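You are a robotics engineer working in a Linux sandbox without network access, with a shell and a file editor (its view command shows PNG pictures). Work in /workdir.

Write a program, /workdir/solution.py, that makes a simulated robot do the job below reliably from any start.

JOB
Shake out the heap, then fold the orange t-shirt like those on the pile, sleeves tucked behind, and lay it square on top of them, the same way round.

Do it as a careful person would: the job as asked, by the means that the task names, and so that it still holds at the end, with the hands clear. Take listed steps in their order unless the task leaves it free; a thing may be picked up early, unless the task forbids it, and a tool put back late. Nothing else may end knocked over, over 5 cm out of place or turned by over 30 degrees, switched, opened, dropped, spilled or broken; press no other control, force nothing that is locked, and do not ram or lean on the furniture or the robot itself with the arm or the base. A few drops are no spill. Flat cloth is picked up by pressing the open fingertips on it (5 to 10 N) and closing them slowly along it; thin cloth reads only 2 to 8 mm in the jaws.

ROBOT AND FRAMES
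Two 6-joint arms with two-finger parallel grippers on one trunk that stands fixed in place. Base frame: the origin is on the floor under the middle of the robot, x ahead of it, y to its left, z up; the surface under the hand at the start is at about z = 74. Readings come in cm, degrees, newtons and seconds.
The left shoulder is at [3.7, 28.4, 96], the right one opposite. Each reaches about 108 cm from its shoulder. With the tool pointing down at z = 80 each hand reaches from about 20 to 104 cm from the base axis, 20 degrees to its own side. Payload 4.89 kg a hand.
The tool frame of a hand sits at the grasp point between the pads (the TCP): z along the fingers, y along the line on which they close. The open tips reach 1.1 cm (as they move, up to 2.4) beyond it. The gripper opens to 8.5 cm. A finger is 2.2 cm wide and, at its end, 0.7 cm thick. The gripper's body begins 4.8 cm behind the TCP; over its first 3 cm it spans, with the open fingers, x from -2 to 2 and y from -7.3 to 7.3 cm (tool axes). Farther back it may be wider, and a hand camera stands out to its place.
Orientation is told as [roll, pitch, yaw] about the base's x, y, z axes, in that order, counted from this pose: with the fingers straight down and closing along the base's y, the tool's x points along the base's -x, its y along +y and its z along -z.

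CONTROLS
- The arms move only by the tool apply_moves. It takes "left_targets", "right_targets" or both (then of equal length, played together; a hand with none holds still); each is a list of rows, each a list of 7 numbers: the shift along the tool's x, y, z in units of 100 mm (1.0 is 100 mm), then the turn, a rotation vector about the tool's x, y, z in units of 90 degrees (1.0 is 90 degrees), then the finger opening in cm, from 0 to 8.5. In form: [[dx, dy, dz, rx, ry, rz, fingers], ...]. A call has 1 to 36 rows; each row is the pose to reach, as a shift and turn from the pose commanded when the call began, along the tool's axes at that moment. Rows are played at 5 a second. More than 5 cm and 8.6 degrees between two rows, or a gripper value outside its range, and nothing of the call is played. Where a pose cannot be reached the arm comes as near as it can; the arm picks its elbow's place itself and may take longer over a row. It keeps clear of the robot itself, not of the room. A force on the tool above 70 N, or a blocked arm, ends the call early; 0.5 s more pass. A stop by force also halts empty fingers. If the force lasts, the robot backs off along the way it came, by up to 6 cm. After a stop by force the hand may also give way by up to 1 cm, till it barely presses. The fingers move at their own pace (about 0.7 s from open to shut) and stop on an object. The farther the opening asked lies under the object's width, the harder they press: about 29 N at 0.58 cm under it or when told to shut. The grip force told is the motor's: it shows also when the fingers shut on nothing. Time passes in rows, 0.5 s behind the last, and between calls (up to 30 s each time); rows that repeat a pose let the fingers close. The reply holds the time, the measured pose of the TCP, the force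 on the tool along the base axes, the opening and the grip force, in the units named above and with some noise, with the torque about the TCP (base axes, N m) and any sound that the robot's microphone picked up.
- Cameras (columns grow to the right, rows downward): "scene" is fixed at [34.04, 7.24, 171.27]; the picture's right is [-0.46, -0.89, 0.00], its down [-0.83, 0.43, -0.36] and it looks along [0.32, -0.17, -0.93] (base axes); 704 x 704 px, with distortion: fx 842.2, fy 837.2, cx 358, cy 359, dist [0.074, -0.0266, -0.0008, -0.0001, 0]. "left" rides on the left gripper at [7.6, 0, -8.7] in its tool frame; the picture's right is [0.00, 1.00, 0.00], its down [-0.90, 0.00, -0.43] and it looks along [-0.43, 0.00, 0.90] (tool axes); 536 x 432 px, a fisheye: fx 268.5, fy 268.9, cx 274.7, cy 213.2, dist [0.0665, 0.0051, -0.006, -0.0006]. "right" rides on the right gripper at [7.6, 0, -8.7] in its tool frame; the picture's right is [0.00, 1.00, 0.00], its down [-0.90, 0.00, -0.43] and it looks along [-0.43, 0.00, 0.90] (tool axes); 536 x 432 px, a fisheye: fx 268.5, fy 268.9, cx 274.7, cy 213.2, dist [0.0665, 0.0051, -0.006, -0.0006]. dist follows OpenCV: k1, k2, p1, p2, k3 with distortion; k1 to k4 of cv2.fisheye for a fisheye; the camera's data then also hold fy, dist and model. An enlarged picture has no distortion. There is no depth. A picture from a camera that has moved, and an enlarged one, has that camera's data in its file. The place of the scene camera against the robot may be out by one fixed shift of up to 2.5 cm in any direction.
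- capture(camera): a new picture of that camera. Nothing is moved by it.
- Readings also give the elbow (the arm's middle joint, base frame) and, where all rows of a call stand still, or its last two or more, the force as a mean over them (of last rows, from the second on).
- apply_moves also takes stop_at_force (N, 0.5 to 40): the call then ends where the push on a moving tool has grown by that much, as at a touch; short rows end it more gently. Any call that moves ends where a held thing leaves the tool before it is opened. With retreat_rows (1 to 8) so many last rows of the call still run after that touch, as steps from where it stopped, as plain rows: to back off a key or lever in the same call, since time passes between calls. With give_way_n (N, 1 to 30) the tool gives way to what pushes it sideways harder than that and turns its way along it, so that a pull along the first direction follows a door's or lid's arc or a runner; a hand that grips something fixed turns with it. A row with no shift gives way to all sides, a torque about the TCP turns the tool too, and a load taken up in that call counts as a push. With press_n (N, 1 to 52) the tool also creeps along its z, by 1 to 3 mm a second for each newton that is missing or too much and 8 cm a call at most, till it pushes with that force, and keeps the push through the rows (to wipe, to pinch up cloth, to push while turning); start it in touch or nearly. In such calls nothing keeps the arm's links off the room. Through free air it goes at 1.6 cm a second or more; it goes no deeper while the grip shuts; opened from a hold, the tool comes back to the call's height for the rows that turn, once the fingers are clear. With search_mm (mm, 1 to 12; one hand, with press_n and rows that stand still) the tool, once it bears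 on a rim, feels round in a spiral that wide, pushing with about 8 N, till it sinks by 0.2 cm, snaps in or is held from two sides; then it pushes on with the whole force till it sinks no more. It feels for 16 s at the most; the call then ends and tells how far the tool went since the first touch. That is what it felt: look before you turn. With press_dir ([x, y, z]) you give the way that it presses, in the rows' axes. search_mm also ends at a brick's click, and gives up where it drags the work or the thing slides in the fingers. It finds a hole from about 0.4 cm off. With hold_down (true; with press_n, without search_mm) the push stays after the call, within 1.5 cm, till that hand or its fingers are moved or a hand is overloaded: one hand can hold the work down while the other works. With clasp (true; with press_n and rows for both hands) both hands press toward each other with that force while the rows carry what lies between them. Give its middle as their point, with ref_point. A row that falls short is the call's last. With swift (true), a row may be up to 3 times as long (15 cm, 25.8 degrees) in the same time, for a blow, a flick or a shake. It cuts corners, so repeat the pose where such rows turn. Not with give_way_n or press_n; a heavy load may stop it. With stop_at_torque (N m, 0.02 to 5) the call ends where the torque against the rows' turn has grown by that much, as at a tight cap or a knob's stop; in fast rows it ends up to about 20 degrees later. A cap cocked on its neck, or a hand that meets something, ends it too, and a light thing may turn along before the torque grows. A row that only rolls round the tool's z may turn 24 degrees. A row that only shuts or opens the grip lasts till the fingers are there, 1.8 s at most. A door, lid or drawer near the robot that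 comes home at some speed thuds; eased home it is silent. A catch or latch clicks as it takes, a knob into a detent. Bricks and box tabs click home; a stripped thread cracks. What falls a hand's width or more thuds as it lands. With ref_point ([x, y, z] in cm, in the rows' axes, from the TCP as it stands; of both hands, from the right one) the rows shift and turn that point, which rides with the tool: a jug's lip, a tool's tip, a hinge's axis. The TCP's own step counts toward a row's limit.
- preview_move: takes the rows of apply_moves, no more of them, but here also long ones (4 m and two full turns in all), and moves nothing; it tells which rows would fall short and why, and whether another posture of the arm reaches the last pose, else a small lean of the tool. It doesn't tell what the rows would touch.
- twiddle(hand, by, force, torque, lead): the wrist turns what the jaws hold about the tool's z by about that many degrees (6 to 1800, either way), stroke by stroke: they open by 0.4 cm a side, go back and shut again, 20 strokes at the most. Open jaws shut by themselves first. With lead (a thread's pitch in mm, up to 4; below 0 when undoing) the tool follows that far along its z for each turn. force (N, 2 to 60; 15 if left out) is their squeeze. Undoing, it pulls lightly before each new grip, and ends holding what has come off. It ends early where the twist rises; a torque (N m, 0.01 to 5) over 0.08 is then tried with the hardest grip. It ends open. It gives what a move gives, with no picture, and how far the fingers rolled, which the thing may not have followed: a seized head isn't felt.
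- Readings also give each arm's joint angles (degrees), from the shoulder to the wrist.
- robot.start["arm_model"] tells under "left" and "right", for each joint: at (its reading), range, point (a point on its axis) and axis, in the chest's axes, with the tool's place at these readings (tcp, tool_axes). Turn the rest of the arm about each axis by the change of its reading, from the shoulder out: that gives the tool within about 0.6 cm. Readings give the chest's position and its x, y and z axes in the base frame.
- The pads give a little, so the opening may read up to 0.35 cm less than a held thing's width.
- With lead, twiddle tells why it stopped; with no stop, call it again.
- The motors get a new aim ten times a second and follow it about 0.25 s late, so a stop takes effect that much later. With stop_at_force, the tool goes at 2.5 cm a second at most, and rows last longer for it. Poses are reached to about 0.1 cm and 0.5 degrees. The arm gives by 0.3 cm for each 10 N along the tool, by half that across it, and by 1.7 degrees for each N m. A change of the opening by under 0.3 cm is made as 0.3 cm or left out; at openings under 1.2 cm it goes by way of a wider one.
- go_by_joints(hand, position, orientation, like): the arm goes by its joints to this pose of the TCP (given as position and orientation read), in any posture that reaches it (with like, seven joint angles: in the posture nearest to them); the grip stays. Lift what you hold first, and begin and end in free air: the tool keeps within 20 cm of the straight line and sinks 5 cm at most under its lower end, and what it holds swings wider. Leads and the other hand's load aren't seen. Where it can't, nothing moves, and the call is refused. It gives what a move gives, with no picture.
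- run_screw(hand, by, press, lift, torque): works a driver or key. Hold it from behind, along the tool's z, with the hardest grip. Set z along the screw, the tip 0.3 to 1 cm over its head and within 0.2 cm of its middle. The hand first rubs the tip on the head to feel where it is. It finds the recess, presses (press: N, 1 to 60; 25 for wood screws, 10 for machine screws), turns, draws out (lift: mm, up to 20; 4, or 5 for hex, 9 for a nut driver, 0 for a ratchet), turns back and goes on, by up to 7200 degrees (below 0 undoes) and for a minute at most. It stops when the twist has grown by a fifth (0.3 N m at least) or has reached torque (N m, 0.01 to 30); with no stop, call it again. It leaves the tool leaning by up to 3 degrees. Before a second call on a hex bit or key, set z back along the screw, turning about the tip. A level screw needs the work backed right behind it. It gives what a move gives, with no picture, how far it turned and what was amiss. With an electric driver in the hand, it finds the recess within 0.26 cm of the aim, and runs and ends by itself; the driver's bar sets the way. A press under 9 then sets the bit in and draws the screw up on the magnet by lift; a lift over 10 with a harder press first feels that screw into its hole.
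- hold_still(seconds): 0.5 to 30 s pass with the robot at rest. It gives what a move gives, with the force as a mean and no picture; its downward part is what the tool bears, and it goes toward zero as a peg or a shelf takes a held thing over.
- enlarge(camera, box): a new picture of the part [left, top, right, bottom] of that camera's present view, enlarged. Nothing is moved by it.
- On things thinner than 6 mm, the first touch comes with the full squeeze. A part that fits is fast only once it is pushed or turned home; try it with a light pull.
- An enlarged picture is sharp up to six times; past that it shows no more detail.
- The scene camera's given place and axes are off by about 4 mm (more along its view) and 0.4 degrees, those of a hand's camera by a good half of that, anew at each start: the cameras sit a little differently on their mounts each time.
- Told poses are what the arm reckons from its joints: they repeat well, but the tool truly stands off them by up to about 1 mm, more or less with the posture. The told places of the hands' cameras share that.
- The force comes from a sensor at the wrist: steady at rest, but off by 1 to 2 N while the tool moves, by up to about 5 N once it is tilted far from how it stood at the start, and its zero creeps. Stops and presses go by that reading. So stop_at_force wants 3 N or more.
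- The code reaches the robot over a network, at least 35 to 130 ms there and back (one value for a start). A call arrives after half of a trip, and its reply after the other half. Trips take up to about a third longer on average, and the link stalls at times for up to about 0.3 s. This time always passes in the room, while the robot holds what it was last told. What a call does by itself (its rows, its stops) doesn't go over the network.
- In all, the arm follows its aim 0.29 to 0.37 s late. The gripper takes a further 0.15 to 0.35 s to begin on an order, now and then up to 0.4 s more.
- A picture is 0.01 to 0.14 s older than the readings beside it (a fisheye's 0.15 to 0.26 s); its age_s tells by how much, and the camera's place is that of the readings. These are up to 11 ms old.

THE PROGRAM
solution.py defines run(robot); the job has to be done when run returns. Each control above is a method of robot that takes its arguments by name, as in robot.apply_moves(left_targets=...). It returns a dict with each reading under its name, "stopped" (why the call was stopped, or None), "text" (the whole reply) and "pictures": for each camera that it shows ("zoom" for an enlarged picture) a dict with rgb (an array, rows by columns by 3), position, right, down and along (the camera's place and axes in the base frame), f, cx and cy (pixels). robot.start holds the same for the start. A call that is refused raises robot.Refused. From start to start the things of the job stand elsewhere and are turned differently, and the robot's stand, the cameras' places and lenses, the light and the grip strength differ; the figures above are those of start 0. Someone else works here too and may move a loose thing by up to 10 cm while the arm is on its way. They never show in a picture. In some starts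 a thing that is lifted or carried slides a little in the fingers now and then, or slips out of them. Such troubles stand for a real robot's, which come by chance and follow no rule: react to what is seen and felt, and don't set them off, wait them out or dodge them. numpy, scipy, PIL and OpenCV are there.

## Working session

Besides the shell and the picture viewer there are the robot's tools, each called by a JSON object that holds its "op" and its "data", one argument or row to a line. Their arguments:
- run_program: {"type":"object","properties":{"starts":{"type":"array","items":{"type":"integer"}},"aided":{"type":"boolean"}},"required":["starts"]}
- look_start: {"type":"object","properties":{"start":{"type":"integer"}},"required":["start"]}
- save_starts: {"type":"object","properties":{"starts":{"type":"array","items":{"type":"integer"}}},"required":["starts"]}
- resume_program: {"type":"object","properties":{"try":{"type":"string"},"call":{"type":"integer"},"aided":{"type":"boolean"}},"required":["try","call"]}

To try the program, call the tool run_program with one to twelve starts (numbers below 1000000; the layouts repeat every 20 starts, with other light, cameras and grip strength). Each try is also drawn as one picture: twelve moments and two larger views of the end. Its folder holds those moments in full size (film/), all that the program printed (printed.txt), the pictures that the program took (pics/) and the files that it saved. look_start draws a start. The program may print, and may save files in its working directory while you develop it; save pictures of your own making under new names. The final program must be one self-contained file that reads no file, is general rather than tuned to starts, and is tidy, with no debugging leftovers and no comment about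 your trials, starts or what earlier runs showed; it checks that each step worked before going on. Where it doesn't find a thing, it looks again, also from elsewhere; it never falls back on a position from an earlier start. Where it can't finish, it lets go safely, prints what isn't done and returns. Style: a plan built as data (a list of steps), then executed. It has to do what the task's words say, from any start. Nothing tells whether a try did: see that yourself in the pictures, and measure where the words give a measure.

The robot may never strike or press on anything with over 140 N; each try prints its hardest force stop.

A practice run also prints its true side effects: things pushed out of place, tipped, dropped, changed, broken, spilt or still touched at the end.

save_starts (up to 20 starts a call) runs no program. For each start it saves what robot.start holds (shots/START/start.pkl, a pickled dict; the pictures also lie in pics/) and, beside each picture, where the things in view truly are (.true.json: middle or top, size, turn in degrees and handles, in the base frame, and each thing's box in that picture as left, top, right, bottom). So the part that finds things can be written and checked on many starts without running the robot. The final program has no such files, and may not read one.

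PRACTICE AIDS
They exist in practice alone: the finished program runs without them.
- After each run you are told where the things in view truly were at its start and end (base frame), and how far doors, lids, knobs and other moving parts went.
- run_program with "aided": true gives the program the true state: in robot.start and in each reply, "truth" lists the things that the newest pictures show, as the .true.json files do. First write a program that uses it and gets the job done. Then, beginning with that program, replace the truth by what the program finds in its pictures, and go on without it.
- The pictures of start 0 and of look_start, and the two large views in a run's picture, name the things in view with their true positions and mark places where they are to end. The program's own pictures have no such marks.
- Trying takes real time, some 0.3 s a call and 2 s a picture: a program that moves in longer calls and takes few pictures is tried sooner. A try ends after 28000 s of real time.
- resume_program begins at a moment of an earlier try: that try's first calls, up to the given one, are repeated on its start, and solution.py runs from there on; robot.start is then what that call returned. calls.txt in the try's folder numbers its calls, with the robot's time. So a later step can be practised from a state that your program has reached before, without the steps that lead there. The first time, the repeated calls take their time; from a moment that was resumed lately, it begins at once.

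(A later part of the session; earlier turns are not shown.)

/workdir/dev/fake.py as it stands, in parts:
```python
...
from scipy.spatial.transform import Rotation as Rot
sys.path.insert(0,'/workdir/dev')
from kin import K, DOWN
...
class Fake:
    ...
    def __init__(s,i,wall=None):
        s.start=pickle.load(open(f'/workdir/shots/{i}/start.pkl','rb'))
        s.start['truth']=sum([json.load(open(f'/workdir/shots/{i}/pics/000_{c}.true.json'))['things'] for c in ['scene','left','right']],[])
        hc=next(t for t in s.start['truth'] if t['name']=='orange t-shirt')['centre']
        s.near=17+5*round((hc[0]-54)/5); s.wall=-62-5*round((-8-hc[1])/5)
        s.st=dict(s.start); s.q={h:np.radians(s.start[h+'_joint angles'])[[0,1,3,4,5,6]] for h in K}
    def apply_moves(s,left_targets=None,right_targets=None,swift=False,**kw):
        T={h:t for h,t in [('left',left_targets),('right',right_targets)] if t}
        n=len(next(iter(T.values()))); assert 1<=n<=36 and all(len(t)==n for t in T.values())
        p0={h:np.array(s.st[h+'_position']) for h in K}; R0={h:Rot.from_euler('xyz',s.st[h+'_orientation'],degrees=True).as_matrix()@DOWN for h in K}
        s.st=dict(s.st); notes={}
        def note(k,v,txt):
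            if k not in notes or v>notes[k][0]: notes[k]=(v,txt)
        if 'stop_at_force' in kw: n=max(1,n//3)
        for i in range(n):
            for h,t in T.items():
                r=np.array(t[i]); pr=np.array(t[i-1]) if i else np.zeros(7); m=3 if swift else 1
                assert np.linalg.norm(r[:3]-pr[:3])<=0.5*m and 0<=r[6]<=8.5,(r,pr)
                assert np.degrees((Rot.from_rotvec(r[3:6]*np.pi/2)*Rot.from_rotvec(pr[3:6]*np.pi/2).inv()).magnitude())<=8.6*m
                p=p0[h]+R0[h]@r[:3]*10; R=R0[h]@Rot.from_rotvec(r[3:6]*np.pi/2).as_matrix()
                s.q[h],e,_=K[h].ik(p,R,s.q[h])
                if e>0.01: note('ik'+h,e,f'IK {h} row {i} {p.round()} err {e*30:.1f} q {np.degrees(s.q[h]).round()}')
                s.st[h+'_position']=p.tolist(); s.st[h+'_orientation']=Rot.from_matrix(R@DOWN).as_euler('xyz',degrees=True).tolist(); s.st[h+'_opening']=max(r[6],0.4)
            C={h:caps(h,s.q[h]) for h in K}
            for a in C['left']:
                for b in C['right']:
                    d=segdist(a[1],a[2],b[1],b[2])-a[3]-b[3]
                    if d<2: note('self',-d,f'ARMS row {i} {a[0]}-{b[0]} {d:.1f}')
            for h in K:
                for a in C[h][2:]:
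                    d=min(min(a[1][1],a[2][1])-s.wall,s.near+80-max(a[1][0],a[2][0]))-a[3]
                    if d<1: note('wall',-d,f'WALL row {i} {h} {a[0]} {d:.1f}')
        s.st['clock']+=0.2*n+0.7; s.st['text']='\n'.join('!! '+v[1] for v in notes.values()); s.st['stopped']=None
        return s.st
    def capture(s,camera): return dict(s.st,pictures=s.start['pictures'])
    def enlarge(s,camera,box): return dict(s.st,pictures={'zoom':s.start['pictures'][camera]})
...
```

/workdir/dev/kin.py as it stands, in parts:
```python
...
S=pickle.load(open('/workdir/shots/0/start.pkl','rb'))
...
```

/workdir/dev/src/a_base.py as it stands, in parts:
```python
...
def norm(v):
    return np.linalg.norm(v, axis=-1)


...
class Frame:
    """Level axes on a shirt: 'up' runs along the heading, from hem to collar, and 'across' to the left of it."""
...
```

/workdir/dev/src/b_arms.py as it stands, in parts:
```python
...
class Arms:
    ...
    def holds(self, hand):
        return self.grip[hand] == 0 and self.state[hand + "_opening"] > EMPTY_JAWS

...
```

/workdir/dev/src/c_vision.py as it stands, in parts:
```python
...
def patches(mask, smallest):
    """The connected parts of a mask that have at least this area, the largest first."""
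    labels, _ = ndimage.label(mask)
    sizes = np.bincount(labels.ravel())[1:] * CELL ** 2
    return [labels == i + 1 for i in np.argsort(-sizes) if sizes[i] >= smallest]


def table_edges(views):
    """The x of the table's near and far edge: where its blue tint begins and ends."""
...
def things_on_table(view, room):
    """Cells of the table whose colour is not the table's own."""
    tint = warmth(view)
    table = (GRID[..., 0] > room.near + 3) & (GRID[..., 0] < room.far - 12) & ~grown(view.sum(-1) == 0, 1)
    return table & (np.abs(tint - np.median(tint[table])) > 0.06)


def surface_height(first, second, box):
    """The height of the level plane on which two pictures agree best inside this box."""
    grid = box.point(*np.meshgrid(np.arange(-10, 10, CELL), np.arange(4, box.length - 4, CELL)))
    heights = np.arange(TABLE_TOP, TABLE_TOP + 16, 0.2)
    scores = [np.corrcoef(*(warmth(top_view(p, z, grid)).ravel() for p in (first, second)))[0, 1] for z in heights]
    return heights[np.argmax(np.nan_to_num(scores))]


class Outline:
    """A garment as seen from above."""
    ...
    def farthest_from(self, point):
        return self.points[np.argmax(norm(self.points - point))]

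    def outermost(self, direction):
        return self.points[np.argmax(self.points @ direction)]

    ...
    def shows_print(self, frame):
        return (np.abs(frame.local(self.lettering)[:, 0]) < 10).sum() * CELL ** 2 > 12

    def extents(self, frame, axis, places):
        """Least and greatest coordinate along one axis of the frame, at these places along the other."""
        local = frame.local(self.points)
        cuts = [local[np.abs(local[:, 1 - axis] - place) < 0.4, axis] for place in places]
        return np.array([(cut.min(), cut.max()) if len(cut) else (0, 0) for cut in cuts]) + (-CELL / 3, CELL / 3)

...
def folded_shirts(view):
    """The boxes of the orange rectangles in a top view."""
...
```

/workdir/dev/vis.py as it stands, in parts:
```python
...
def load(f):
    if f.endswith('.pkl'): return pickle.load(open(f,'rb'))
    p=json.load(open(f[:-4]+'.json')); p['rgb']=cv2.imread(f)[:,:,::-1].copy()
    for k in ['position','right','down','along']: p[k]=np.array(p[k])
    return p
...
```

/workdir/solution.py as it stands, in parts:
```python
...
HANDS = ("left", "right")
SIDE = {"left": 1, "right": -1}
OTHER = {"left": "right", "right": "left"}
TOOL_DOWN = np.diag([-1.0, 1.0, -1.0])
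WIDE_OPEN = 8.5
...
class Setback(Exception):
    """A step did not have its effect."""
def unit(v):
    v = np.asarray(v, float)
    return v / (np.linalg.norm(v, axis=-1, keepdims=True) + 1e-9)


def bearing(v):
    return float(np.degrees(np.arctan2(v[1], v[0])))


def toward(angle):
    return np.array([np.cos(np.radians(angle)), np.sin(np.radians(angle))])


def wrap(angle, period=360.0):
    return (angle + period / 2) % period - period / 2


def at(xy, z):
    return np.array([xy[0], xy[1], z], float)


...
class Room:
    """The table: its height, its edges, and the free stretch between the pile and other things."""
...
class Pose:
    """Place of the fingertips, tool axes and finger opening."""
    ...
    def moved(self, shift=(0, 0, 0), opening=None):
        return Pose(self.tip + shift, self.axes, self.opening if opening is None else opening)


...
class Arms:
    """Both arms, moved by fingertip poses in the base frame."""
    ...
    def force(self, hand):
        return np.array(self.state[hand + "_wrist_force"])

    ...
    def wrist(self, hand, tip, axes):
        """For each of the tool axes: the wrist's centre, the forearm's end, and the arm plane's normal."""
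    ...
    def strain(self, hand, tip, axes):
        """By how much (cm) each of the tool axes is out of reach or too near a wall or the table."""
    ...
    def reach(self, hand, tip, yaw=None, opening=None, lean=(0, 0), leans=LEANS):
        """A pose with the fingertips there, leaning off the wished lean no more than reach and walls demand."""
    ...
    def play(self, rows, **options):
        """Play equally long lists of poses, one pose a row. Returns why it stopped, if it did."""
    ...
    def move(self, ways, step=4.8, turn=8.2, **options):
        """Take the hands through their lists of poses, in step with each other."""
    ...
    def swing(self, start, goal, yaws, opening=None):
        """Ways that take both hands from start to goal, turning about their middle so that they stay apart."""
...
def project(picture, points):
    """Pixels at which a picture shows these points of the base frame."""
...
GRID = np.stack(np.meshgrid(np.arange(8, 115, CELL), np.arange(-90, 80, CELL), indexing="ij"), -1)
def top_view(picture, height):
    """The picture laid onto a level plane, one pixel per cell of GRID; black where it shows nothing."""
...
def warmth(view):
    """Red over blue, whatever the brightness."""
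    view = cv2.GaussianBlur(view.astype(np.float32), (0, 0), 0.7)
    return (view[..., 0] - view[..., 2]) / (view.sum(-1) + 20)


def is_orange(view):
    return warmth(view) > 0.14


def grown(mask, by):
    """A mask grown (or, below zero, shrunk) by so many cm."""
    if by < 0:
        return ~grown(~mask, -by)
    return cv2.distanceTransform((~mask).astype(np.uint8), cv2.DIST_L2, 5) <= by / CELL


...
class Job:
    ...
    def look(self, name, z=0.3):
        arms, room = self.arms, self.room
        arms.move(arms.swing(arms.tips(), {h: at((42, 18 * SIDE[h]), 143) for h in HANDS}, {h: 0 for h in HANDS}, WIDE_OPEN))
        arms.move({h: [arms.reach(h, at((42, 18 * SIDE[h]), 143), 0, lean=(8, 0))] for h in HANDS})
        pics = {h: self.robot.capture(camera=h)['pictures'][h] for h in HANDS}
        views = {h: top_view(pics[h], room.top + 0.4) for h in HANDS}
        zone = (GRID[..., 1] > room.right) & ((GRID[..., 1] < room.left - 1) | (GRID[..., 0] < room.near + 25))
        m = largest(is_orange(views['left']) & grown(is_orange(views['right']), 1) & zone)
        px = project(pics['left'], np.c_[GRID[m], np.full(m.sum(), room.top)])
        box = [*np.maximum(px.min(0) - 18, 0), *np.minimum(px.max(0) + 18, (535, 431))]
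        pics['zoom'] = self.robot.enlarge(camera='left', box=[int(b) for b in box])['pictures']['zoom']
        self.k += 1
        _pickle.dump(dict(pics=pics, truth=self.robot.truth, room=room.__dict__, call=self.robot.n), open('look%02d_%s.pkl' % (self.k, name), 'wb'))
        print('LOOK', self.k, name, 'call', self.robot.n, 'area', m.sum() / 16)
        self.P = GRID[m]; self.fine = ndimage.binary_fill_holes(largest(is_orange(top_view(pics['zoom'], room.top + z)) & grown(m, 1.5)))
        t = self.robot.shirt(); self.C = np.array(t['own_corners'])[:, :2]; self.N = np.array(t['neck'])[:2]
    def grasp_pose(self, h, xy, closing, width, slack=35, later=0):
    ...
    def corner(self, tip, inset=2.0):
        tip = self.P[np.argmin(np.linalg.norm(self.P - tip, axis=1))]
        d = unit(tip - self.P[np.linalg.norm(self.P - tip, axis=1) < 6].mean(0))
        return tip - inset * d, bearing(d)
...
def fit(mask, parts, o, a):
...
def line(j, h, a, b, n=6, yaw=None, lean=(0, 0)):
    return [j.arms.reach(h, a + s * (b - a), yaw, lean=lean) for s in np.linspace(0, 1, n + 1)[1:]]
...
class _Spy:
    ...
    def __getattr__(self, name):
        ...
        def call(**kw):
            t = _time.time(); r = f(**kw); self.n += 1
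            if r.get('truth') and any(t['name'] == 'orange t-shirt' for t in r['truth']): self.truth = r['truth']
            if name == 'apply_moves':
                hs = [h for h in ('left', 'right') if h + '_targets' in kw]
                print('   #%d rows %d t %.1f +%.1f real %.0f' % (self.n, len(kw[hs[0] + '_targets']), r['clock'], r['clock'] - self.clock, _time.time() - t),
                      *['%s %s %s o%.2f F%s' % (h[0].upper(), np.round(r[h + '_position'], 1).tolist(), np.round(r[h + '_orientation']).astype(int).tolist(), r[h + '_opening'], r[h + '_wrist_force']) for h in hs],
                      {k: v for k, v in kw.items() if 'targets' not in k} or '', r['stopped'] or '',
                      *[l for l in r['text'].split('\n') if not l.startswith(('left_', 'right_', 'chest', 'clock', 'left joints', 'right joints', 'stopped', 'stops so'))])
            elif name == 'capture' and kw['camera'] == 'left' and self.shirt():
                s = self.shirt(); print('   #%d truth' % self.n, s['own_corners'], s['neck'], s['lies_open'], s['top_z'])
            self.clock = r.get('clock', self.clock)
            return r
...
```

```bash
cd /workdir/dev/src; cat > d_job.py <<'E'
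# ---------------------------------------------------------------- the job

HEM_FOLD_EXTRA = 0.3
SIDE_FOLD_INSET = (1.3, 0.8)
SIDE_FOLD_DRAW = 1.5
CARRY_HALF_SPAN, CARRY_SQUEEZE = 8.5, 3.0
CARRY_ROLL = {"left": 34, "right": 22}
CARRY_INSET, CARRY_OPENING = 3.0, 7.0
CARRY_END = 4.0
TOLERANCE, STICKING_OUT = 2.5, 1.5


class Job:
    """What is known of the table, the pile and the shirt, and the steps that work on them."""

    def __init__(self, robot):
        self.robot, self.room = robot, Room()
        self.arms = Arms(robot, self.room)
        self.clutter = self.pile = self.pile_picture = self.shirt = self.neck = None
        self.pile_top = TABLE_TOP + 4
        self.setbacks = 0
        self.last_round = False

    def insist(self, neat, complaint):
        """A flaw that is only untidy sets the work back as long as there is time to do it again."""
        if not neat and not self.last_round:
            raise Setback(complaint)

    # ------------------------------------------------------------ looking

    def overviews(self):
        """Pictures of the whole table from both hands; more of them from another place on demand."""
        arms = self.arms
        for x, z in (42, 143), (50, 152):
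            tips = {h: at((x, 18 * SIDE[h]), z) for h in HANDS}
            ways = arms.swing(tips, dict.fromkeys(HANDS, 0), WIDE_OPEN)
            arms.move({h: ways[h][:-1] + [arms.reach(h, tips[h], 0, WIDE_OPEN, (8, 0))] for h in HANDS}, settle=2)
            yield {h: self.robot.capture(camera=h)["pictures"][h] for h in HANDS}

    def enlarged(self, hand, picture, points, height):
        pixels = project(picture, np.c_[points, np.full(len(points), height)])
        last = np.subtract(picture["rgb"].shape[1::-1], 1)
        box = np.r_[np.maximum(pixels.min(0) - 18, 0), np.minimum(pixels.max(0) + 18, last)]
        return self.robot.enlarge(camera=hand, box=box.astype(int).tolist())["pictures"]["zoom"]

    def note_pile(self, picture):
        """Take the pile's place from a picture, if it lies free there."""
        boxes = folded_shirts(top_view(picture, self.pile_top - 0.8))
        if self.pile:
            boxes = [box for box in boxes if norm(box.middle - self.pile.middle) < 14
                     and abs(box.width - self.pile.width) + abs(box.length - self.pile.length) < 5]
        if boxes:
            self.pile = max(boxes, key=lambda box: box.width * box.length)
            self.room.right = self.pile.corners[:, 1].max() + 2
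            self.room.wall = self.pile.corners[:, 1].min() - 2.5
        return bool(boxes)

    def view_pile(self):
        """An enlarged picture of the pile from right above it."""
        arms, middle = self.arms, self.pile.middle
        arms.move({"left": [arms.reach("left", (42, 18, 135), 0, WIDE_OPEN)],
                   "right": [arms.reach("right", at(middle + (4, 7), 135), 0, WIDE_OPEN, (-8, 0))]}, settle=3)
        picture = self.robot.capture(camera="right")["pictures"]["right"]
        return self.enlarged("right", picture, middle + 1.4 * (self.pile.corners - middle), self.pile_top)

    def measure_pile(self):
        """Find the pile's outline and height exactly, from an overview and a picture from above it."""
        for pictures in self.overviews():
            self.note_pile(pictures["right"])
            picture = self.view_pile()
            self.pile_top = surface_height(pictures["right"], picture, self.pile)
            if self.note_pile(picture):
                self.pile_picture = picture
                return
        raise Setback("the pile does not lie free")

    def find_shirt(self, thickness):
        """The outline of the shirt on the free part of the table, if it lies there."""
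        height = TABLE_TOP + thickness / 2
        for pictures in self.overviews():
            self.note_pile(pictures["right"])
            free = (GRID[..., 1] > self.room.right - 1) & (GRID[..., 0] > self.room.near) & ~self.clutter
            left, right = (is_orange(top_view(pictures[h], height)) for h in HANDS)
            for rough in patches(left & grown(right, 1) & free, 100):
                picture = self.enlarged("left", pictures["left"], GRID[rough], height)
                for cloth in patches(is_orange(top_view(picture, height)) & grown(rough, 1), 50):
                    return Outline(cloth)
        return None

    def look(self, thickness=0.8):
        self.shirt = self.find_shirt(thickness)
        if not self.shirt:
            raise Setback("the shirt is not to be seen on the table")

    def find_on_pile(self):
        """The outline of what has come to lie on the pile since it was measured, if anything."""
        before, after = (warmth(top_view(p, self.pile_top + 0.8)) for p in (self.pile_picture, self.view_pile()))
        around = self.pile.beyond(GRID) < 7
        change = after - before - np.median((after - before)[around & (after < 0) & (before < 0)])
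        cloth = around & (after > 0.14) & (np.abs(change) > 0.018)
        solid = grown(grown(ndimage.binary_fill_holes(cloth), -0.5), 0.5)
        return next((Outline(patch) for patch in patches(solid, 100)), None)

    # ------------------------------------------------------------ handling cloth

    def close_on(self, poses):
        """From just above these poses, press the open fingertips on the cloth and shut them along it."""
        arms = self.arms
        for wider, force in (0, 7), (1.5, 10):
            poses = {h: pose.moved(opening=min(pose.opening + wider, WIDE_OPEN)) for h, pose in poses.items()}
            arms.move({h: [pose.moved((0, 0, z)) for z in [3] * (4 if wider else 1) + [1.2, 0]]
                       for h, pose in poses.items()})
            shares = [1, 0.8, 0.6, 0.4, 0.2, 0, 0, 0]
            arms.play({h: [pose.moved(0.08 * (-1) ** i * pose.axes[:, 0] + (0, 0, -0.25), share * pose.opening)
                           for i, share in enumerate(shares)] for h, pose in poses.items()}, press_n=force)
            poses = {h: pose for h, pose in poses.items() if not arms.holds(h)}
            if not poses:
                return
            arms.move({h: [arms.pose(h).moved((0, 0, 3))] for h in poses})
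        raise Setback("the fingers caught no cloth")

    def pinch(self, spots, opening=5.0, slack=35.0, turn_after=0.0, height=TABLE_TOP + 0.6):
        """Pinch the cloth at each hand's (point, closing bearing); a hand without one waits aside."""
        arms = self.arms
        yaws, poses = dict.fromkeys(HANDS, 0), {}
        for h, (point, closing) in spots.items():
            yaws[h], poses[h] = arms.over(h, at(point, height), closing, opening, slack, turn_after)
        goal = {h: poses[h].tip + (0, 0, 16) if h in poses else at((36, 34 * SIDE[h]), 135) for h in HANDS}
        ways = arms.swing(goal, yaws, opening)
        arms.move({h: ways[h] + [poses[h].moved((0, 0, 7))] if h in poses else ways[h] for h in HANDS})
        self.close_on(poses)

    def shake(self, hands, depth):
        dips = [-depth, -depth, 0, 0] * 2
        self.arms.play({h: [self.arms.pose(h).moved((0, 0, dip)) for dip in dips] for h in hands}, swift=True)

    def let_go(self, ways, out=(0, 0), step=4.8):
        """Follow these ways, open the fingers, sweep out by so much to smooth the pinch away, and rise."""
        self.arms.move(ways, step)
        sweep = [(0.05, 0), (0.12, 0), (0.2, 0), (1, 0.7), (1.25, 11)]
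        self.arms.move({h: [way[-1].moved(at(share * np.array(out), rise), 4.5) for share, rise in sweep]
                        for h, way in ways.items()}, 4)

    def lane(self, half_width):
        """The y along which something of this half width is laid: clear of the pile and easy to reach."""
        return max(self.room.right + half_width + 2, 0)

    def shake_by_one_end(self, hand):
        """Let the pinched shirt hang from one hand, shake it, and trail it across the table. Returns where it ends."""
        arms, room, side = self.arms, self.room, SIDE[hand]
        own, other = (room.left - 12, room.right + 12)[::side]
        start, end = np.array([room.near + 16, own]), np.array([room.near + 60, other])
        base = arms.base[hand][:2]
        end = base + unit(end - base) * min(100, norm(end - base))
        arms.move({hand: [arms.pose(hand).moved((0, 0, 14)), arms.reach(hand, at(start, TABLE_TOP + 92), -30 * side)]})
        self.shake([hand], 12)
        self.let_go({hand: [arms.reach(hand, at(start, TABLE_TOP + 78)),
                            arms.reach(hand, at(end, TABLE_TOP + 2.5), -40 * side)]})
        return end

    def take_two(self, spots, heading=0.0):
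        """Pinch the left and the right hand's spot. Returns their distance and the yaws that face this heading."""
        across = spots[0][0] - spots[1][0]
        turn = wrap(heading + 90 - bearing(across))
        self.pinch(dict(zip(HANDS, spots)), turn_after=turn)
        return norm(across), {h: self.arms.yaw[h] + turn for h in HANDS}

    def spread(self, spots, stretch):
        """Hang the shirt from two spots, pull it taut between them, shake it, and lay it out toward the robot."""
        arms, room = self.arms, self.room
        span, yaws = self.take_two(spots)
        start_x, end_x = min(room.far - 10, 93), min(room.near + 6, 31)
        y = self.lane(39 if span > 55 else 31)
        hang = {h: at((start_x, y + SIDE[h] * (span / 2 - 1.5)), TABLE_TOP + 71) for h in HANDS}
        arms.move(arms.swing(hang, yaws, rise=9))
        taut = {h: [arms.pose(h).moved((0, SIDE[h] * stretch / 2, 0))] for h in HANDS}
        arms.move(taut, 0.5, stop_at_force=3)
        self.shake(HANDS, 8)
        tops = {h: arms.pose(h).moved((0, 0, -8)) for h in HANDS}
        self.let_go({h: [top] + arms.line(h, top.tip, (end_x, top.tip[1], TABLE_TOP + 1.5), 2)
                     for h, top in tops.items()})
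        self.look()

    def turn_round(self, spots):
        """Turn the shirt by its hem corners: a quarter turn, a change of hands, and another quarter turn."""
        arms, room = self.arms, self.room
        span, yaws = self.take_two(spots, -90)

        def tips(y, heading, height):
            frame = Frame(np.array([room.near + 36, y]), heading)
            return {h: at(frame.point(SIDE[h] * (span / 2 - 0.5), 0), TABLE_TOP + height) for h in HANDS}

        start_y, end_y = min(room.left - 12, 34), -8
        high, low, end = tips(start_y, -70, 66), tips(end_y + 26, -90, 26), tips(end_y, -90, 1.5)
        arms.move(arms.swing(high, {h: yaws[h] + 20 for h in HANDS}, rise=9))
        self.let_go({h: [arms.reach(h, low[h], yaws[h]), arms.reach(h, end[h])] for h in HANDS})
        self.look()
        self.spread([self.shirt.corner(self.shirt.points[np.argmin(norm(self.shirt.points - beyond))])
                     for beyond in (end["right"][:2] + (-6, -6), end["left"][:2] + (6, -6))], 10)

    def hold_edge(self, frame, up, height, half_span):
        """Poses for both hands on a folded edge, tilted alike as far as reach demands, and the strain that is left."""
        arms = self.arms
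        pitches, rolls = np.meshgrid(np.arange(-32, 85, 4), np.arange(0, 29, 4), indexing="ij")
        tips, axes, strains, costs = {}, {}, {}, {}
        for h in HANDS:
            angles = np.c_[np.full(rolls.size, -90 * SIDE[h]), -CARRY_ROLL[h] - rolls.ravel(), -pitches.ravel()]
            tilts = Rotation.from_euler("zxy", angles, degrees=True)
            tips[h] = at(frame.point(SIDE[h] * half_span, up), height)
            axes[h] = (Rotation.from_euler("z", frame.heading, degrees=True) * tilts).as_matrix() @ TOOL_DOWN
            wrists = arms.wrist(h, tips[h], axes[h])[0]
            crowding = np.maximum(27 - norm((wrists - arms.base[OTHER[h]])[:, :2] - (0, 12 * SIDE[h])), 0)
            strains[h] = arms.strain(h, tips[h] + (0, 0, 2.5 * (height < TABLE_TOP + 3)), axes[h]) + crowding
            costs[h] = 1.5 * rolls + 100 * strains[h].reshape(rolls.shape)
        pitch = np.argmin(np.abs(pitches[:, 0]) + sum(cost.min(1) for cost in costs.values()))
        best = {h: pitch * rolls.shape[1] + costs[h][pitch].argmin() for h in HANDS}
        return {h: Pose(tips[h], axes[h][best[h]], 0.0) for h in HANDS}, sum(strains[h][best[h]] for h in HANDS)

    def edge_ways(self, stations):
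        poses = [self.hold_edge(*station)[0] for station in stations]
        return {h: [pair[h] for pair in poses] for h in HANDS}

    def put_down(self):
        """Lay whatever the hands hold on the free part of the table, and raise them open."""
        arms = self.arms
        poses = {h: arms.pose(h) for h in HANDS}
        holding = [h for h in HANDS if arms.holds(h) and poses[h].tip[2] > self.pile_top + 6]
        ways = {h: [pose] for h, pose in poses.items()}
        if holding:
            half_span = norm(poses["left"].tip - poses["right"].tip) / 2 - 1 if len(holding) == 2 else 10

            def tips(x, height):
                return {h: at((self.room.near + x, self.lane(35) + SIDE[h] * half_span), height) for h in HANDS}

            outward = {h: -90 * SIDE[h] if half_span < 15 else arms.yaw[h] for h in HANDS}
            arms.move(arms.swing(tips(55, TABLE_TOP + 70), outward, rise=10))
            ways = {h: [arms.reach(h, tip)] for h, tip in tips(18, TABLE_TOP + 4).items()}
        self.let_go(ways)

    # ------------------------------------------------------------ the steps

    def survey(self):
        room = self.room
        pictures = next((pictures for pictures in self.overviews() if self.note_pile(pictures["right"])), None)
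        if not pictures:
            raise Setback("no pile of folded shirts is to be seen")
        views = [top_view(pictures[h], TABLE_TOP) for h in HANDS]
        room.near, room.far = table_edges(views)
        starts = [GRID[thing][:, 1].min() for thing in patches(things_on_table(views[0], room), 4)]
        room.left = min([y for y in starts if y > room.right + 55] + [room.right + 90])
        self.clutter = grown(is_orange(views[0]) & (GRID[..., 1] >= room.left), 1.5)
        self.measure_pile()

    def shake_out(self):
        shirt = self.find_shirt(0.8)
        if shirt:
            spot = shirt.corner(shirt.farthest_from(shirt.middle), 2.5 + 2 * (self.setbacks % 3))
            hand, height = "left" if spot[0][1] > 0 else "right", TABLE_TOP + 0.8
        else:
            shirt = self.find_on_pile()
            if not shirt:
                raise Setback("the shirt is neither on the table nor on the pile")
            spot = shirt.corner(self.pile.point(7, 9), 0)[0], self.pile.heading + 90
            hand, height = "right", self.pile_top + 1.8
        self.pinch({hand: spot}, 6, height=height)
        end = self.shake_by_one_end(hand)
        self.look()
        spot = self.shirt.corner(self.shirt.farthest_from(end))
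        hand = "left" if spot[0][1] > 0 else "right"
        self.pinch({hand: spot})
        self.shake_by_one_end(hand)
        self.look()
        if norm(np.ptp(self.shirt.points, axis=0)) < 50:
            raise Setback("the shirt still lies in a heap")

    def open_up(self):
        first = self.shirt.farthest_from(self.shirt.middle)
        pair = [first, self.shirt.farthest_from(first)]
        for _ in range(4):
            self.spread([self.shirt.corner(point) for point in sorted(pair, key=bearing, reverse=True)], 22)
            shirt = self.shirt
            if shirt.hem():
                return
            apex = shirt.outermost(toward(0))
            nearer, farther = sorted((shirt.outermost(toward(a)) for a in (115, -115)), key=lambda p: norm(p - apex))
            straight_edge = shirt.gap(np.linspace(apex, nearer, 30)).max() < 3 and norm(apex - nearer) > 30
            pair = [apex, nearer if straight_edge else farther]
        raise Setback("the hem does not come free")

    def lay_flat(self):
        for _ in range(5):
            shirt = self.shirt
            guess = Frame(np.array([shirt.points[:, 0].max() - 1.5, shirt.middle[1]]), 0)
            self.neck, gap = shirt.fit([COLLAR, SHOULDER, [(HALF_BODY, -30), (HALF_BODY, -50)]], guess)
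            flat = gap < 0.8 and shirt.gap(self.neck.point(np.array([-18, 0, 18]), np.full(3, -56))).max() < 0
            if flat and shirt.shows_print(self.neck):
                return
            hem = shirt.hem()
            if not hem:
                break
            corners = sorted((hem.point(side * (HALF_BODY + 2), -2) for side in (1, -1)), key=bearing, reverse=True)
            turns_over = toward(hem.heading) @ toward(bearing(corners[0] - corners[1]) - 90) < 0
            spots = [shirt.corner(corner) for corner in corners]
            if flat or turns_over and shirt.shows_print(hem):
                self.turn_round(spots)
            else:
                self.spread(spots, 10)
        raise Setback("the shirt does not lie flat and face up")

    def find_folds(self, thickness):
        """Look at the shirt once its lower half is behind. Returns how far the fold lies below the neck."""
        self.look(thickness)
        shirt = self.shirt
        top = shirt.points[:, 0].max()
        guess = Frame(np.array([top - 1.5, self.neck.origin[1]]), 0)
        neck, gap = min((shirt.fit([COLLAR], Frame(guess.point(across, 0), 0)) for across in (-4, 0, 4)),
                        key=lambda fit: fit[1])
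        depth = -np.median(shirt.extents(neck, 1, np.arange(-10, 11))[:, 0])
        self.neck, _ = shirt.fit([COLLAR, [(0, -depth), (12, -depth)]], neck)
        if abs(depth - self.pile.length) > 6 or not shirt.shows_print(neck):
            raise Setback("the fold came undone")
        self.insist(gap < 0.8, "the collar does not lie flat")
        return depth

    def fold_lower_half(self):
        arms, neck = self.arms, self.neck
        depth, y = self.pile.length + HEM_FOLD_EXTRA, self.lane(31)
        self.pinch({h: (neck.point(20 * SIDE[h], -depth), neck.heading) for h in HANDS}, 3.5, 0)
        ends = {h: at((37, y + 20.2 * SIDE[h]), TABLE_TOP + 1.5) for h in HANDS}
        hang = {h: ends[h] + (depth + 8, 0, depth + 1.5) for h in HANDS}
        arms.move({h: [arms.pose(h).moved((0, 0, 10)), arms.reach(h, hang[h], arms.yaw[h] - neck.heading)]
                   for h in HANDS}, settle=2)
        self.let_go({h: arms.line(h, hang[h], ends[h], 4) for h in HANDS}, (-4, 0), 3.5)
        self.neck = Frame(np.array([35 + depth, y]), 0)
        self.fold_depth = self.find_folds(1.2)
        self.insist(abs(self.fold_depth - depth) < TOLERANCE, "the fold is not at the pile's length")

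    def tuck_side(self, hand):
        """Fold one side with its sleeve behind; the hand of that side pinches at the lower fold."""
        arms, neck, side = self.arms, self.neck, SIDE[hand]
        out, up = side * neck.axes[0], neck.axes[1]
        upper, lower = self.pile.width / 2 - np.array(SIDE_FOLD_INSET)
        points = {OTHER[hand]: neck.point(side * upper, -6.5), hand: neck.point(side * lower, 3 - self.fold_depth)}
        self.pinch({h: (point, bearing(out)) for h, point in points.items()}, 3.5, 0)
        leans = {hand: -20 * out, OTHER[hand]: (0, 0)}
        hang = {h: at(point - 21 * out + SIDE_FOLD_DRAW * up, TABLE_TOP + 22) for h, point in points.items()}
        arms.move({h: arms.line(h, at(points[h], TABLE_TOP + 2), hang[h], 3, leans[h]) for h in HANDS}, 4)
        self.let_go({h: arms.line(h, hang[h], at(points[h] - 1.5 * out, TABLE_TOP + 2), 3, leans[h]) for h in HANDS},
                    4 * out, 3.5)
        self.fold_depth = self.find_folds(1.6)
        edge = (side * self.shirt.extents(self.neck, 0, np.arange(2 - self.fold_depth, -6))).max(1)
        self.insist(np.abs(edge - (upper + lower) / 2).max() < TOLERANCE, f"the {hand} side is not folded straight")

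    def lay_on_pile(self):
        arms = self.arms
        self.measure_pile()
        self.look(1.6)
        packet, pile, top = self.shirt.box(), self.pile, self.pile_top
        wide, hang = CARRY_HALF_SPAN, packet.length - 4
        poses = self.hold_edge(packet, CARRY_INSET, TABLE_TOP + 1.1, wide)[0]
        poses = {h: pose.moved(opening=CARRY_OPENING) for h, pose in poses.items()}
        arms.yaw = {h: -90 * SIDE[h] for h in HANDS}
        arms.move({h: [poses[h].moved((0, 4 * SIDE[h], 20)), poses[h].moved((0, 0, 7))] for h in HANDS})
        self.close_on(poses)

        for start, narrow in zip(np.linspace(hang + 2, hang - 6, 9), wide - CARRY_SQUEEZE * np.linspace(2, 0, 9).clip(0, 1)):
            if self.hold_edge(pile, start, top + hang + 2, narrow)[1] < 0.2:
                break
        over = np.r_[packet.point(0, hang), packet.heading], np.r_[pile.point(0, start), pile.heading]
        lift = [(packet, 7, TABLE_TOP + 8, wide), (packet, 21, TABLE_TOP + 22, narrow)]
        carry = [(Frame(place[:2], place[2]), 0, top + hang + 4, narrow) for place in np.linspace(*over, 6)[:-1]]
        arms.move(self.edge_ways(lift + carry + [(pile, start, top + hang + 2, narrow)]), 4, settle=3)
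        lay = [(pile, CARRY_END + share * (start - CARRY_END), top + 2.3 + height * (hang - 2.3), half_span)
               for share, height, half_span in [(1, 1, narrow), (0.6, 0.66, narrow), (0.3, 0.32, wide), (0, 0, wide)]]
        self.let_go(self.edge_ways(lay), -0.8 * pile.axes[1], 3)
        self.check_stack()

    def check_stack(self):
        pile, shirt = self.pile, self.find_on_pile()
        self.shirt = shirt
        if not shirt:
            raise Setback("the shirt does not lie on the pile")


@dataclass
class Step:
    name: str
    action: Callable
    arguments: tuple = ()


PLAN = [
    Step("find the table and the pile", Job.survey),
    Step("shake out the heap", Job.shake_out),
    Step("open the shirt until its hem is free", Job.open_up),
    Step("lay it flat and face up", Job.lay_flat),
    Step("fold the lower half behind", Job.fold_lower_half),
    Step("tuck the left side and sleeve behind", Job.tuck_side, ("left",)),
    Step("tuck the right side and sleeve behind", Job.tuck_side, ("right",)),
    Step("lay it square on the pile", Job.lay_on_pile),
]
RESTART_STEP = 1
MOST_SETBACKS = 12
LAST_ROUND_AFTER_S = 1500


def run(robot):
    job, index = Job(robot), 0
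    while index < len(PLAN):
        step = PLAN[index]
        try:
            step.action(job, *step.arguments)
            index += 1
        except Setback as setback:
            print(f"Could not {step.name}: {setback}")
            job.setbacks += 1
            for _ in range(3):
                try:
                    job.put_down()
                    break
                except Setback as trouble:
                    print(f"While letting go: {trouble}")
            if job.last_round or job.setbacks > MOST_SETBACKS:
                print("Not done: " + "; ".join(step.name for step in PLAN[index:]))
                return
            job.last_round = job.arms.state["clock"] > LAST_ROUND_AFTER_S
            index = min(index, RESTART_STEP)
    print("The shirt lies folded on the pile.")
E
cat > ../hooks2.py <<'E'


import time as _time, pickle as _pickle
class _Spy:
    def __init__(self, robot):
        self._r = robot; self.start = robot.start; self.Refused = robot.Refused; self.n = 0; self.clock = robot.start['clock']; self.truth = robot.start.get('truth'); self.pics = {}; self.k = 0; self.step = ''
    def shirt(self):
        return next((t for t in (self.truth or []) if t['name'] == 'orange t-shirt'), None)
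    def __getattr__(self, name):
        f = getattr(self._r, name)
        def call(**kw):
            t = _time.time(); r = f(**kw); self.n += 1
            if r.get('truth') and any(t['name'] == 'orange t-shirt' for t in r['truth']): self.truth = r['truth']
            self.pics.update(r.get('pictures') or {})
            if name == 'apply_moves':
                hs = [h for h in ('left', 'right') if h + '_targets' in kw]
                print('   #%d rows %d t %.1f +%.1f real %.0f' % (self.n, len(kw[hs[0] + '_targets']), r['clock'], r['clock'] - self.clock, _time.time() - t),
                      *['%s %s %s o%.2f F%s' % (h[0].upper(), np.round(r[h + '_position'], 1).tolist(), np.round(r[h + '_orientation']).astype(int).tolist(), r[h + '_opening'], r[h + '_wrist_force']) for h in hs],
                      {k: v for k, v in kw.items() if 'targets' not in k} or '', (r['stopped'] or '')[:90],
                      *[l for l in r['text'].split('\n') if not l.startswith(('left_', 'right_', 'chest', 'clock', 'left joints', 'right joints', 'stopped', 'stops so'))])
            self.clock = r.get('clock', self.clock)
            return r
        return call
def _dump(job, kind, o):
    s = job.robot; s.k += 1
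    _pickle.dump(dict(pics=dict(s.pics), truth=s.truth, room=dict(job.room.__dict__), call=s.n, pile=dict(job.pile.__dict__), pile_top=job.pile_top, before=job.pile_picture if kind == 'final' else None), open('look%02d_%s.pkl' % (s.k, kind), 'wb'))
    t = s.shirt()
    print('LOOK', s.k, kind, 'call', s.n, 'area', o and o.area, t and (t['own_corners'], t['neck'], t['lies_open'], t['top_z']))
def _wrap(name, after=None, before=None):
    f = getattr(Job, name)
    def g(self, *a, **k):
        if before: before(self, *a)
        r = f(self, *a, **k)
        if after: after(self, r)
        return r
    setattr(Job, name, g)
_wrap('find_shirt', lambda j, o: _dump(j, j.robot.step, o))
_wrap('find_on_pile', lambda j, o: _dump(j, 'final', o))
_wrap('measure_pile', lambda j, o: print('PILE', j.pile.middle.round(2), j.pile, j.pile_top, j.room))
_wrap('turn_round', None, lambda j, *a: print('TURN ROUND'))
def _insist(self, neat, complaint):
    if not neat:
        print('FLAW', complaint)
        if STRICT and not self.last_round: raise Setback(complaint)
Job.insist = _insist
def _named(step):
    f = step.action
    def g(job, *a):
        job.robot.step = f.__name__.replace('_', '') + ''.join(a); print('STEP', step.name, 'call', job.robot.n, 't', job.robot.clock)
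        return f(job, *a)
    step.action = g
for _s in PLAN: _named(_s)
_run = run
def run(robot):
    try:
        spy = _Spy(robot); configure(spy); _run(spy)
    finally:
        print('.' * 10 + '\n' + (' ' * 199 + '\n') * 14)
E
cat > ../var.py <<'E'

STRICT = False
LAST_ROUND_AFTER_S = 250
def configure(robot): pass
E
cat > ../build.sh <<'E'
cd /workdir; cat dev/src/[a-d]_*.py > dev/main.py
if [ "$1" = final ]; then cp dev/main.py solution.py; else cat dev/main.py dev/var.py dev/hooks2.py > solution.py; fi
E
sh ../build.sh
cat > /tmp/w/t.py <<'E'
import sys,os; sys.path[:0]=['/workdir','/workdir/dev']; os.makedirs('/tmp/w/f',exist_ok=True); os.chdir('/tmp/w/f')
import solution as S, numpy as np, cv2, truths, pickle, glob
from fake import Fake
st=int(sys.argv[1]); first=int(sys.argv[2]) if len(sys.argv)>2 else 0
near,wall=truths.room(st); pc,ph=truths.pile(st)
def shape(o,a,L=65,W=30,pr=True):
    half=np.array([(0,0),(7.2,-1.3),(8.5,.2),(14,2.6),(20.5,5.6),(28,10),(28.7,28),(23.4,27),(23.4,65)]); half=np.minimum(half,(W,L)); T=np.r_[half,half[::-1]*[-1,1]]
    fr=S.Frame(np.array(o,float),a); m=np.zeros(S.GRID.shape[:2],np.uint8)
    def fill(T,v): cv2.fillPoly(m,[((fr.point(T[:,0],-T[:,1])-S.GRID[0,0])/S.CELL)[:,::-1].astype(np.int32)],v)
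    fill(T,1)
    if pr: fill(np.array([(-5,14),(5,14),(5,20),(-5,20)]),0)
    return S.Outline(m>0)
def real(k):
    f=glob.glob(f'/workdir/runs/005_start{st}/look0{k}*') or glob.glob(f'/workdir/runs/005_start0/look0{k}*')
    d=pickle.load(open(f[0],'rb')); r=d['room']
    z=(S.GRID[...,1]>r['right'])&((S.GRID[...,1]<r['left']-1)|(S.GRID[...,0]<r['near']+25))
    return S.Outline(S.patches(S.is_orange(S.top_view(d['pics']['zoom'],74.4))&z,10)[0])
cnt={}
def find_shirt(self,th):
    next(self.overviews()); s=self.robot.step; k=cnt[s]=cnt.get(s,0)+1; y=self.lane(31)
    if s=='shakeout': return real(k)
    if s=='openup': return real(4) if k==1 else shape((near+66,y),0,pr=False)
    if s=='layflat': return [shape((near+66,y),0,pr=False),shape((near+36,55),90),shape((near+66,y),0)][k-1+(cnt['openup']>1 or st==5)]
    if s=='foldlowerhalf': return shape((72,y),0,36.3)
    return shape((72,y),0,36.3,13.2)
S.Job.find_shirt=find_shirt
def note(self,p):
    self.pile=S.Box(pc-17.9*S.toward(ph),ph-2,28,35.5); self.room.right=self.pile.corners[:,1].max()+2; self.room.wall=self.pile.corners[:,1].min()-2.5; return True
S.Job.note_pile=note; S.surface_height=lambda *a:77.9; S.table_edges=lambda v:(near+.7,near+80.5)
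S.things_on_table=lambda v,r:(S.GRID[...,1]>wall+117)
S.Job.enlarged=lambda *a:None
S.Job.check_stack=lambda self:self.view_pile()
if first: del S.PLAN[1:first]
S.run(Fake(st))
E
cd /workdir; time python3 /tmp/w/t.py 3 | sed 's/F\[0.0, 0.0, 0.0\]//g; s/np.float64//g' | grep -v "^ *$" | cut -c1-260
```

```text
STEP find the table and the pile call 0 t 0.0
   #1 rows 11 t 2.9 +2.9 real 0 L [41.9, 18.0, 144.0] [0, -8, 0] o8.50  R [41.9, -18.0, 144.0] [0, -8, 0] o8.50    
   #4 rows 3 t 4.2 +1.3 real 0 L [41.9, 18.0, 144.0] [0, -8, 0] o8.50  R [41.9, -18.0, 144.0] [0, -8, 0] o8.50    
   #7 rows 9 t 6.7 +2.5 real 0 L [42.0, 18.0, 136.0] [0, 0, 0] o8.50  R [61.6, -33.9, 136.0] [0, 0, 0] o8.50    
PILE [ 57.57 -40.93] Box(origin=array([ 39.82453133, -41.23681362]), heading=1.0, width=28, length=35.5) 77.9 Room(near=27.7, far=107.5, wall=(-57.73468134893817), right=(-24.619385456035648), left=(55.25))
STEP shake out the heap call 8 t 6.7
   #9 rows 8 t 9.0 +2.3 real 0 L [41.9, 18.0, 144.0] [0, -8, 0] o8.50  R [41.9, -18.0, 144.0] [0, -8, 0] o8.50    
   #12 rows 14 t 12.5 +3.5 real 0 L [36.0, 34.0, 136.8] [0, 0, 0] o6.00  R [57.2, -18.8, 83.6] [0, 0, -29] o6.00    
   #13 rows 3 t 13.8 +1.3 real 0 R [57.2, -18.8, 76.6] [0, 0, -29] o6.00    
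   #14 rows 8 t 16.1 +2.3 real 0 R [57.3, -18.9, 76.9] [0, 0, -29] o0.40  {'press_n': 7}  
   #15 rows 20 t 20.8 +4.7 real 0 R [42.0, -13.6, 167.3] [0, -56, 30] o0.40    
   #16 rows 8 t 23.1 +2.3 real 0 R [42.0, -13.6, 167.3] [0, -56, 30] o0.40  {'swift': True}  
   #17 rows 24 t 28.6 +5.5 real 0 R [74.5, 29.4, 78.6] [5, -25, 39] o0.40    
   #18 rows 7 t 30.7 +2.1 real 0 R [74.6, 29.5, 89.4] [5, -25, 39] o4.50    
   #19 rows 22 t 35.8 +5.1 real 0 L [41.9, 18.0, 144.0] [0, -8, 0] o8.50  R [41.9, -18.0, 144.0] [0, -8, 0] o8.50    
   #22 rows 16 t 39.7 +3.9 real 0 L [36.0, 34.0, 137.1] [0, 0, 0] o5.00  R [38.1, -9.1, 83.7] [0, 0, 110] o5.00    
   #23 rows 3 t 41.0 +1.3 real 0 R [38.1, -9.1, 76.7] [0, 0, 110] o5.00    
   #24 rows 8 t 43.3 +2.3 real 0 R [38.1, -9.0, 76.7] [0, 0, 110] o0.40  {'press_n': 7}  
   #25 rows 20 t 48.0 +4.7 real 0 R [42.0, -13.6, 167.3] [0, -56, 30] o0.40    
   #26 rows 8 t 50.3 +2.3 real 0 R [42.0, -13.6, 167.3] [0, -56, 30] o0.40  {'swift': True}  
   #27 rows 24 t 55.8 +5.5 real 0 R [74.5, 29.4, 78.6] [5, -25, 39] o0.40    
   #28 rows 7 t 57.9 +2.1 real 0 R [74.6, 29.5, 89.4] [5, -25, 39] o4.50    
   #29 rows 22 t 63.0 +5.1 real 0 L [41.9, 18.0, 144.0] [0, -8, 0] o8.50  R [41.9, -18.0, 144.0] [0, -8, 0] o8.50    
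STEP open the shirt until its hem is free call 31 t 63.0
   #32 rows 16 t 66.9 +3.9 real 0 L [77.3, 36.4, 83.7] [0, 0, -22] o5.00  R [43.0, -18.9, 83.7] [0, 0, -39] o5.00    
   #33 rows 3 t 68.2 +1.3 real 0 L [77.3, 36.4, 76.7] [0, 0, -22] o5.00  R [43.0, -18.9, 76.7] [0, 0, -39] o5.00    
   #34 rows 8 t 70.5 +2.3 real 0 L [77.3, 36.4, 76.7] [0, 0, -22] o0.40  R [43.1, -19.0, 76.7] [0, 0, -39] o0.40  {'press_n': 7}  
   #35 rows 20 t 75.2 +4.7 real 0 L [91.0, 47.1, 146.2] [-4, -60, 12] o0.40  R [91.0, -15.6, 145.8] [55, -54, -37] o0.40    
   #36 rows 23 t 77.3 +2.1 real 0 L [91.0, 50.5, 146.2] [-4, -60, 12] o0.40  R [91.0, -18.9, 145.8] [55, -54, -37] o0.40  {'stop_at_force': 3}  
   #37 rows 8 t 79.6 +2.3 real 0 L [91.0, 50.5, 146.2] [-4, -60, 12] o0.40  R [91.0, -18.9, 145.8] [55, -54, -37] o0.40  {'swift': True}  
   #38 rows 21 t 84.5 +4.9 real 0 L [31.5, 50.8, 77.8] [2, 12, 10] o0.40  R [31.0, -18.0, 77.9] [0, 0, -7] o0.40    
   #39 rows 7 t 86.6 +2.1 real 0 L [31.4, 50.8, 88.6] [2, 12, 10] o4.50  R [31.0, -18.0, 88.6] [0, 0, -7] o4.50    
   #40 rows 16 t 90.5 +3.9 real 0 L [41.9, 18.0, 144.0] [0, -8, 0] o8.50  R [41.9, -18.0, 144.0] [0, -8, 0] o8.50    
   #43 rows 16 t 94.4 +3.9 real 0 L [78.5, 31.3, 83.7] [0, 0, -93] o5.00  R [36.3, -16.4, 83.7] [0, 0, -25] o5.00    
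   #44 rows 3 t 95.7 +1.3 real 0 L [78.5, 31.3, 76.7] [0, 0, -93] o5.00  R [36.3, -16.4, 76.7] [0, 0, -25] o5.00    
   #45 rows 8 t 98.0 +2.3 real 0 L [78.5, 31.3, 76.7] [0, 0, -93] o0.40  R [36.4, -16.5, 76.7] [0, 0, -25] o0.40  {'press_n': 7}  
   #46 rows 20 t 102.7 +4.7 real 0 L [90.9, 46.6, 146.2] [55, -30, -67] o0.40  R [91.0, -14.9, 145.8] [18, -69, 4] o0.40    
   #47 rows 23 t 104.8 +2.1 real 0 L [90.9, 50.0, 146.2] [55, -30, -67] o0.40  R [91.0, -18.2, 145.8] [18, -69, 4] o0.40  {'stop_at_force': 3}  
   #48 rows 8 t 107.1 +2.3 real 0 L [90.9, 50.0, 146.2] [55, -30, -67] o0.40  R [91.0, -18.2, 145.8] [18, -69, 4] o0.40  {'swift': True}  
   #49 rows 21 t 112.0 +4.9 real 0 L [31.5, 50.3, 77.8] [-12, 4, -52] o0.40  R [31.0, -17.3, 77.9] [0, 0, 17] o0.40    
   #50 rows 7 t 114.1 +2.1 real 0 L [31.4, 50.2, 88.6] [-12, 4, -52] o4.50  R [31.0, -17.3, 88.6] [0, 0, 17] o4.50    
   #51 rows 16 t 118.0 +3.9 real 0 L [41.9, 18.0, 144.0] [0, -8, 0] o8.50  R [41.9, -18.0, 144.0] [0, -8, 0] o8.50    
STEP lay it flat and face up call 53 t 118.0
TURN ROUND
   #54 rows 21 t 122.9 +4.9 real 0 L [30.0, 30.9, 83.5] [0, 24, 45] o5.00  R [29.4, -13.8, 83.7] [0, 0, 135] o5.00    
   #55 rows 3 t 124.2 +1.3 real 0 L [30.0, 30.9, 76.5] [0, 24, 45] o5.00  R [29.4, -13.8, 76.7] [0, 0, 135] o5.00    
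   #56 rows 8 t 126.5 +2.3 real 0 L [30.1, 31.1, 76.5] [0, 24, 45] o0.40  R [29.4, -13.8, 76.7] [0, 0, 135] o0.40  {'press_n': 7}  
   #57 rows 20 t 131.2 +4.7 real 0 L [82.5, 41.4, 141.8] [20, -36, -31] o0.40  R [42.8, 25.2, 141.8] [1, -39, 65] o0.40    
   #58 rows 18 t 135.5 +4.3 real 0 L [85.0, -7.8, 77.8] [3, -8, -45] o0.40  R [42.1, -8.0, 77.9] [0, 0, 45] o0.40    !! ARMS row 9 elb-w3 -3.3
   #59 rows 16 t 139.4 +3.9 real 0 L [85.0, -7.8, 77.8] [3, -8, -45] o0.40  R [42.1, -8.0, 77.9] [0, 0, 45] o0.40    !! ARMS row 7 elb-w3 -3.3
   #60 rows 16 t 143.3 +3.9 real 0 L [85.0, -7.8, 77.8] [3, -8, -45] o0.40  R [42.1, -8.0, 77.9] [0, 0, 45] o0.40    !! ARMS row 7 elb-w3 -3.3
   #61 rows 16 t 147.2 +3.9 real 0 L [85.0, -7.8, 77.8] [3, -8, -45] o0.40  R [42.1, -8.0, 77.9] [0, 0, 45] o0.40    !! ARMS row 7 elb-w3 -3.3
   #62 rows 16 t 151.1 +3.9 real 0 L [85.0, -7.8, 77.8] [3, -8, -45] o0.40  R [42.1, -8.0, 77.9] [0, 0, 45] o0.40    !! ARMS row 7 elb-w3 -3.3
   #63 rows 16 t 155.0 +3.9 real 0 L [85.0, -7.8, 77.8] [3, -8, -45] o0.40  R [42.1, -8.0, 77.9] [0, 0, 45] o0.40    !! ARMS row 7 elb-w3 -3.3
   #64 rows 16 t 158.9 +3.9 real 0 L [85.0, -7.8, 77.8] [3, -8, -45] o0.40  R [42.1, -8.0, 77.9] [0, 0, 45] o0.40    !! ARMS row 7 elb-w3 -3.3
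   #65 rows 16 t 162.8 +3.9 real 0 L [85.0, -7.8, 77.8] [3, -8, -45] o0.40  R [42.1, -8.0, 77.9] [0, 0, 45] o0.40    !! ARMS row 7 elb-w3 -3.3
   #66 rows 16 t 166.7 +3.9 real 0 L [85.0, -7.8, 77.8] [3, -8, -45] o0.40  R [42.1, -8.0, 77.9] [0, 0, 45] o0.40    !! ARMS row 7 elb-w3 -3.3
   #67 rows 16 t 170.6 +3.9 real 0 L [85.0, -7.8, 77.8] [3, -8, -45] o0.40  R [42.1, -8.0, 77.9] [0, 0, 45] o0.40    !! ARMS row 7 elb-w3 -3.3
   #68 rows 16 t 174.5 +3.9 real 0 L [85.0, -7.8, 77.8] [3, -8, -45] o0.40  R [42.1, -8.0, 77.9] [0, 0, 45] o0.40    !! ARMS row 7 elb-w3 -3.3
   #69 rows 16 t 178.4 +3.9 real 0 L [85.0, -7.8, 77.8] [3, -8, -45] o0.40  R [42.1, -8.0, 77.9] [0, 0, 45] o0.40    !! ARMS row 7 elb-w3 -3.3
   #70 rows 16 t 182.3 +3.9 real 0 L [85.0, -7.8, 77.8] [3, -8, -45] o0.40  R [42.1, -8.0, 77.9] [0, 0, 45] o0.40    !! ARMS row 7 elb-w3 -3.3
   #71 rows 16 t 186.2 +3.9 real 0 L [85.0, -7.8, 77.8] [3, -8, -45] o0.40  R [42.1, -8.0, 77.9] [0, 0, 45] o0.40    !! ARMS row 7 elb-w3 -3.3
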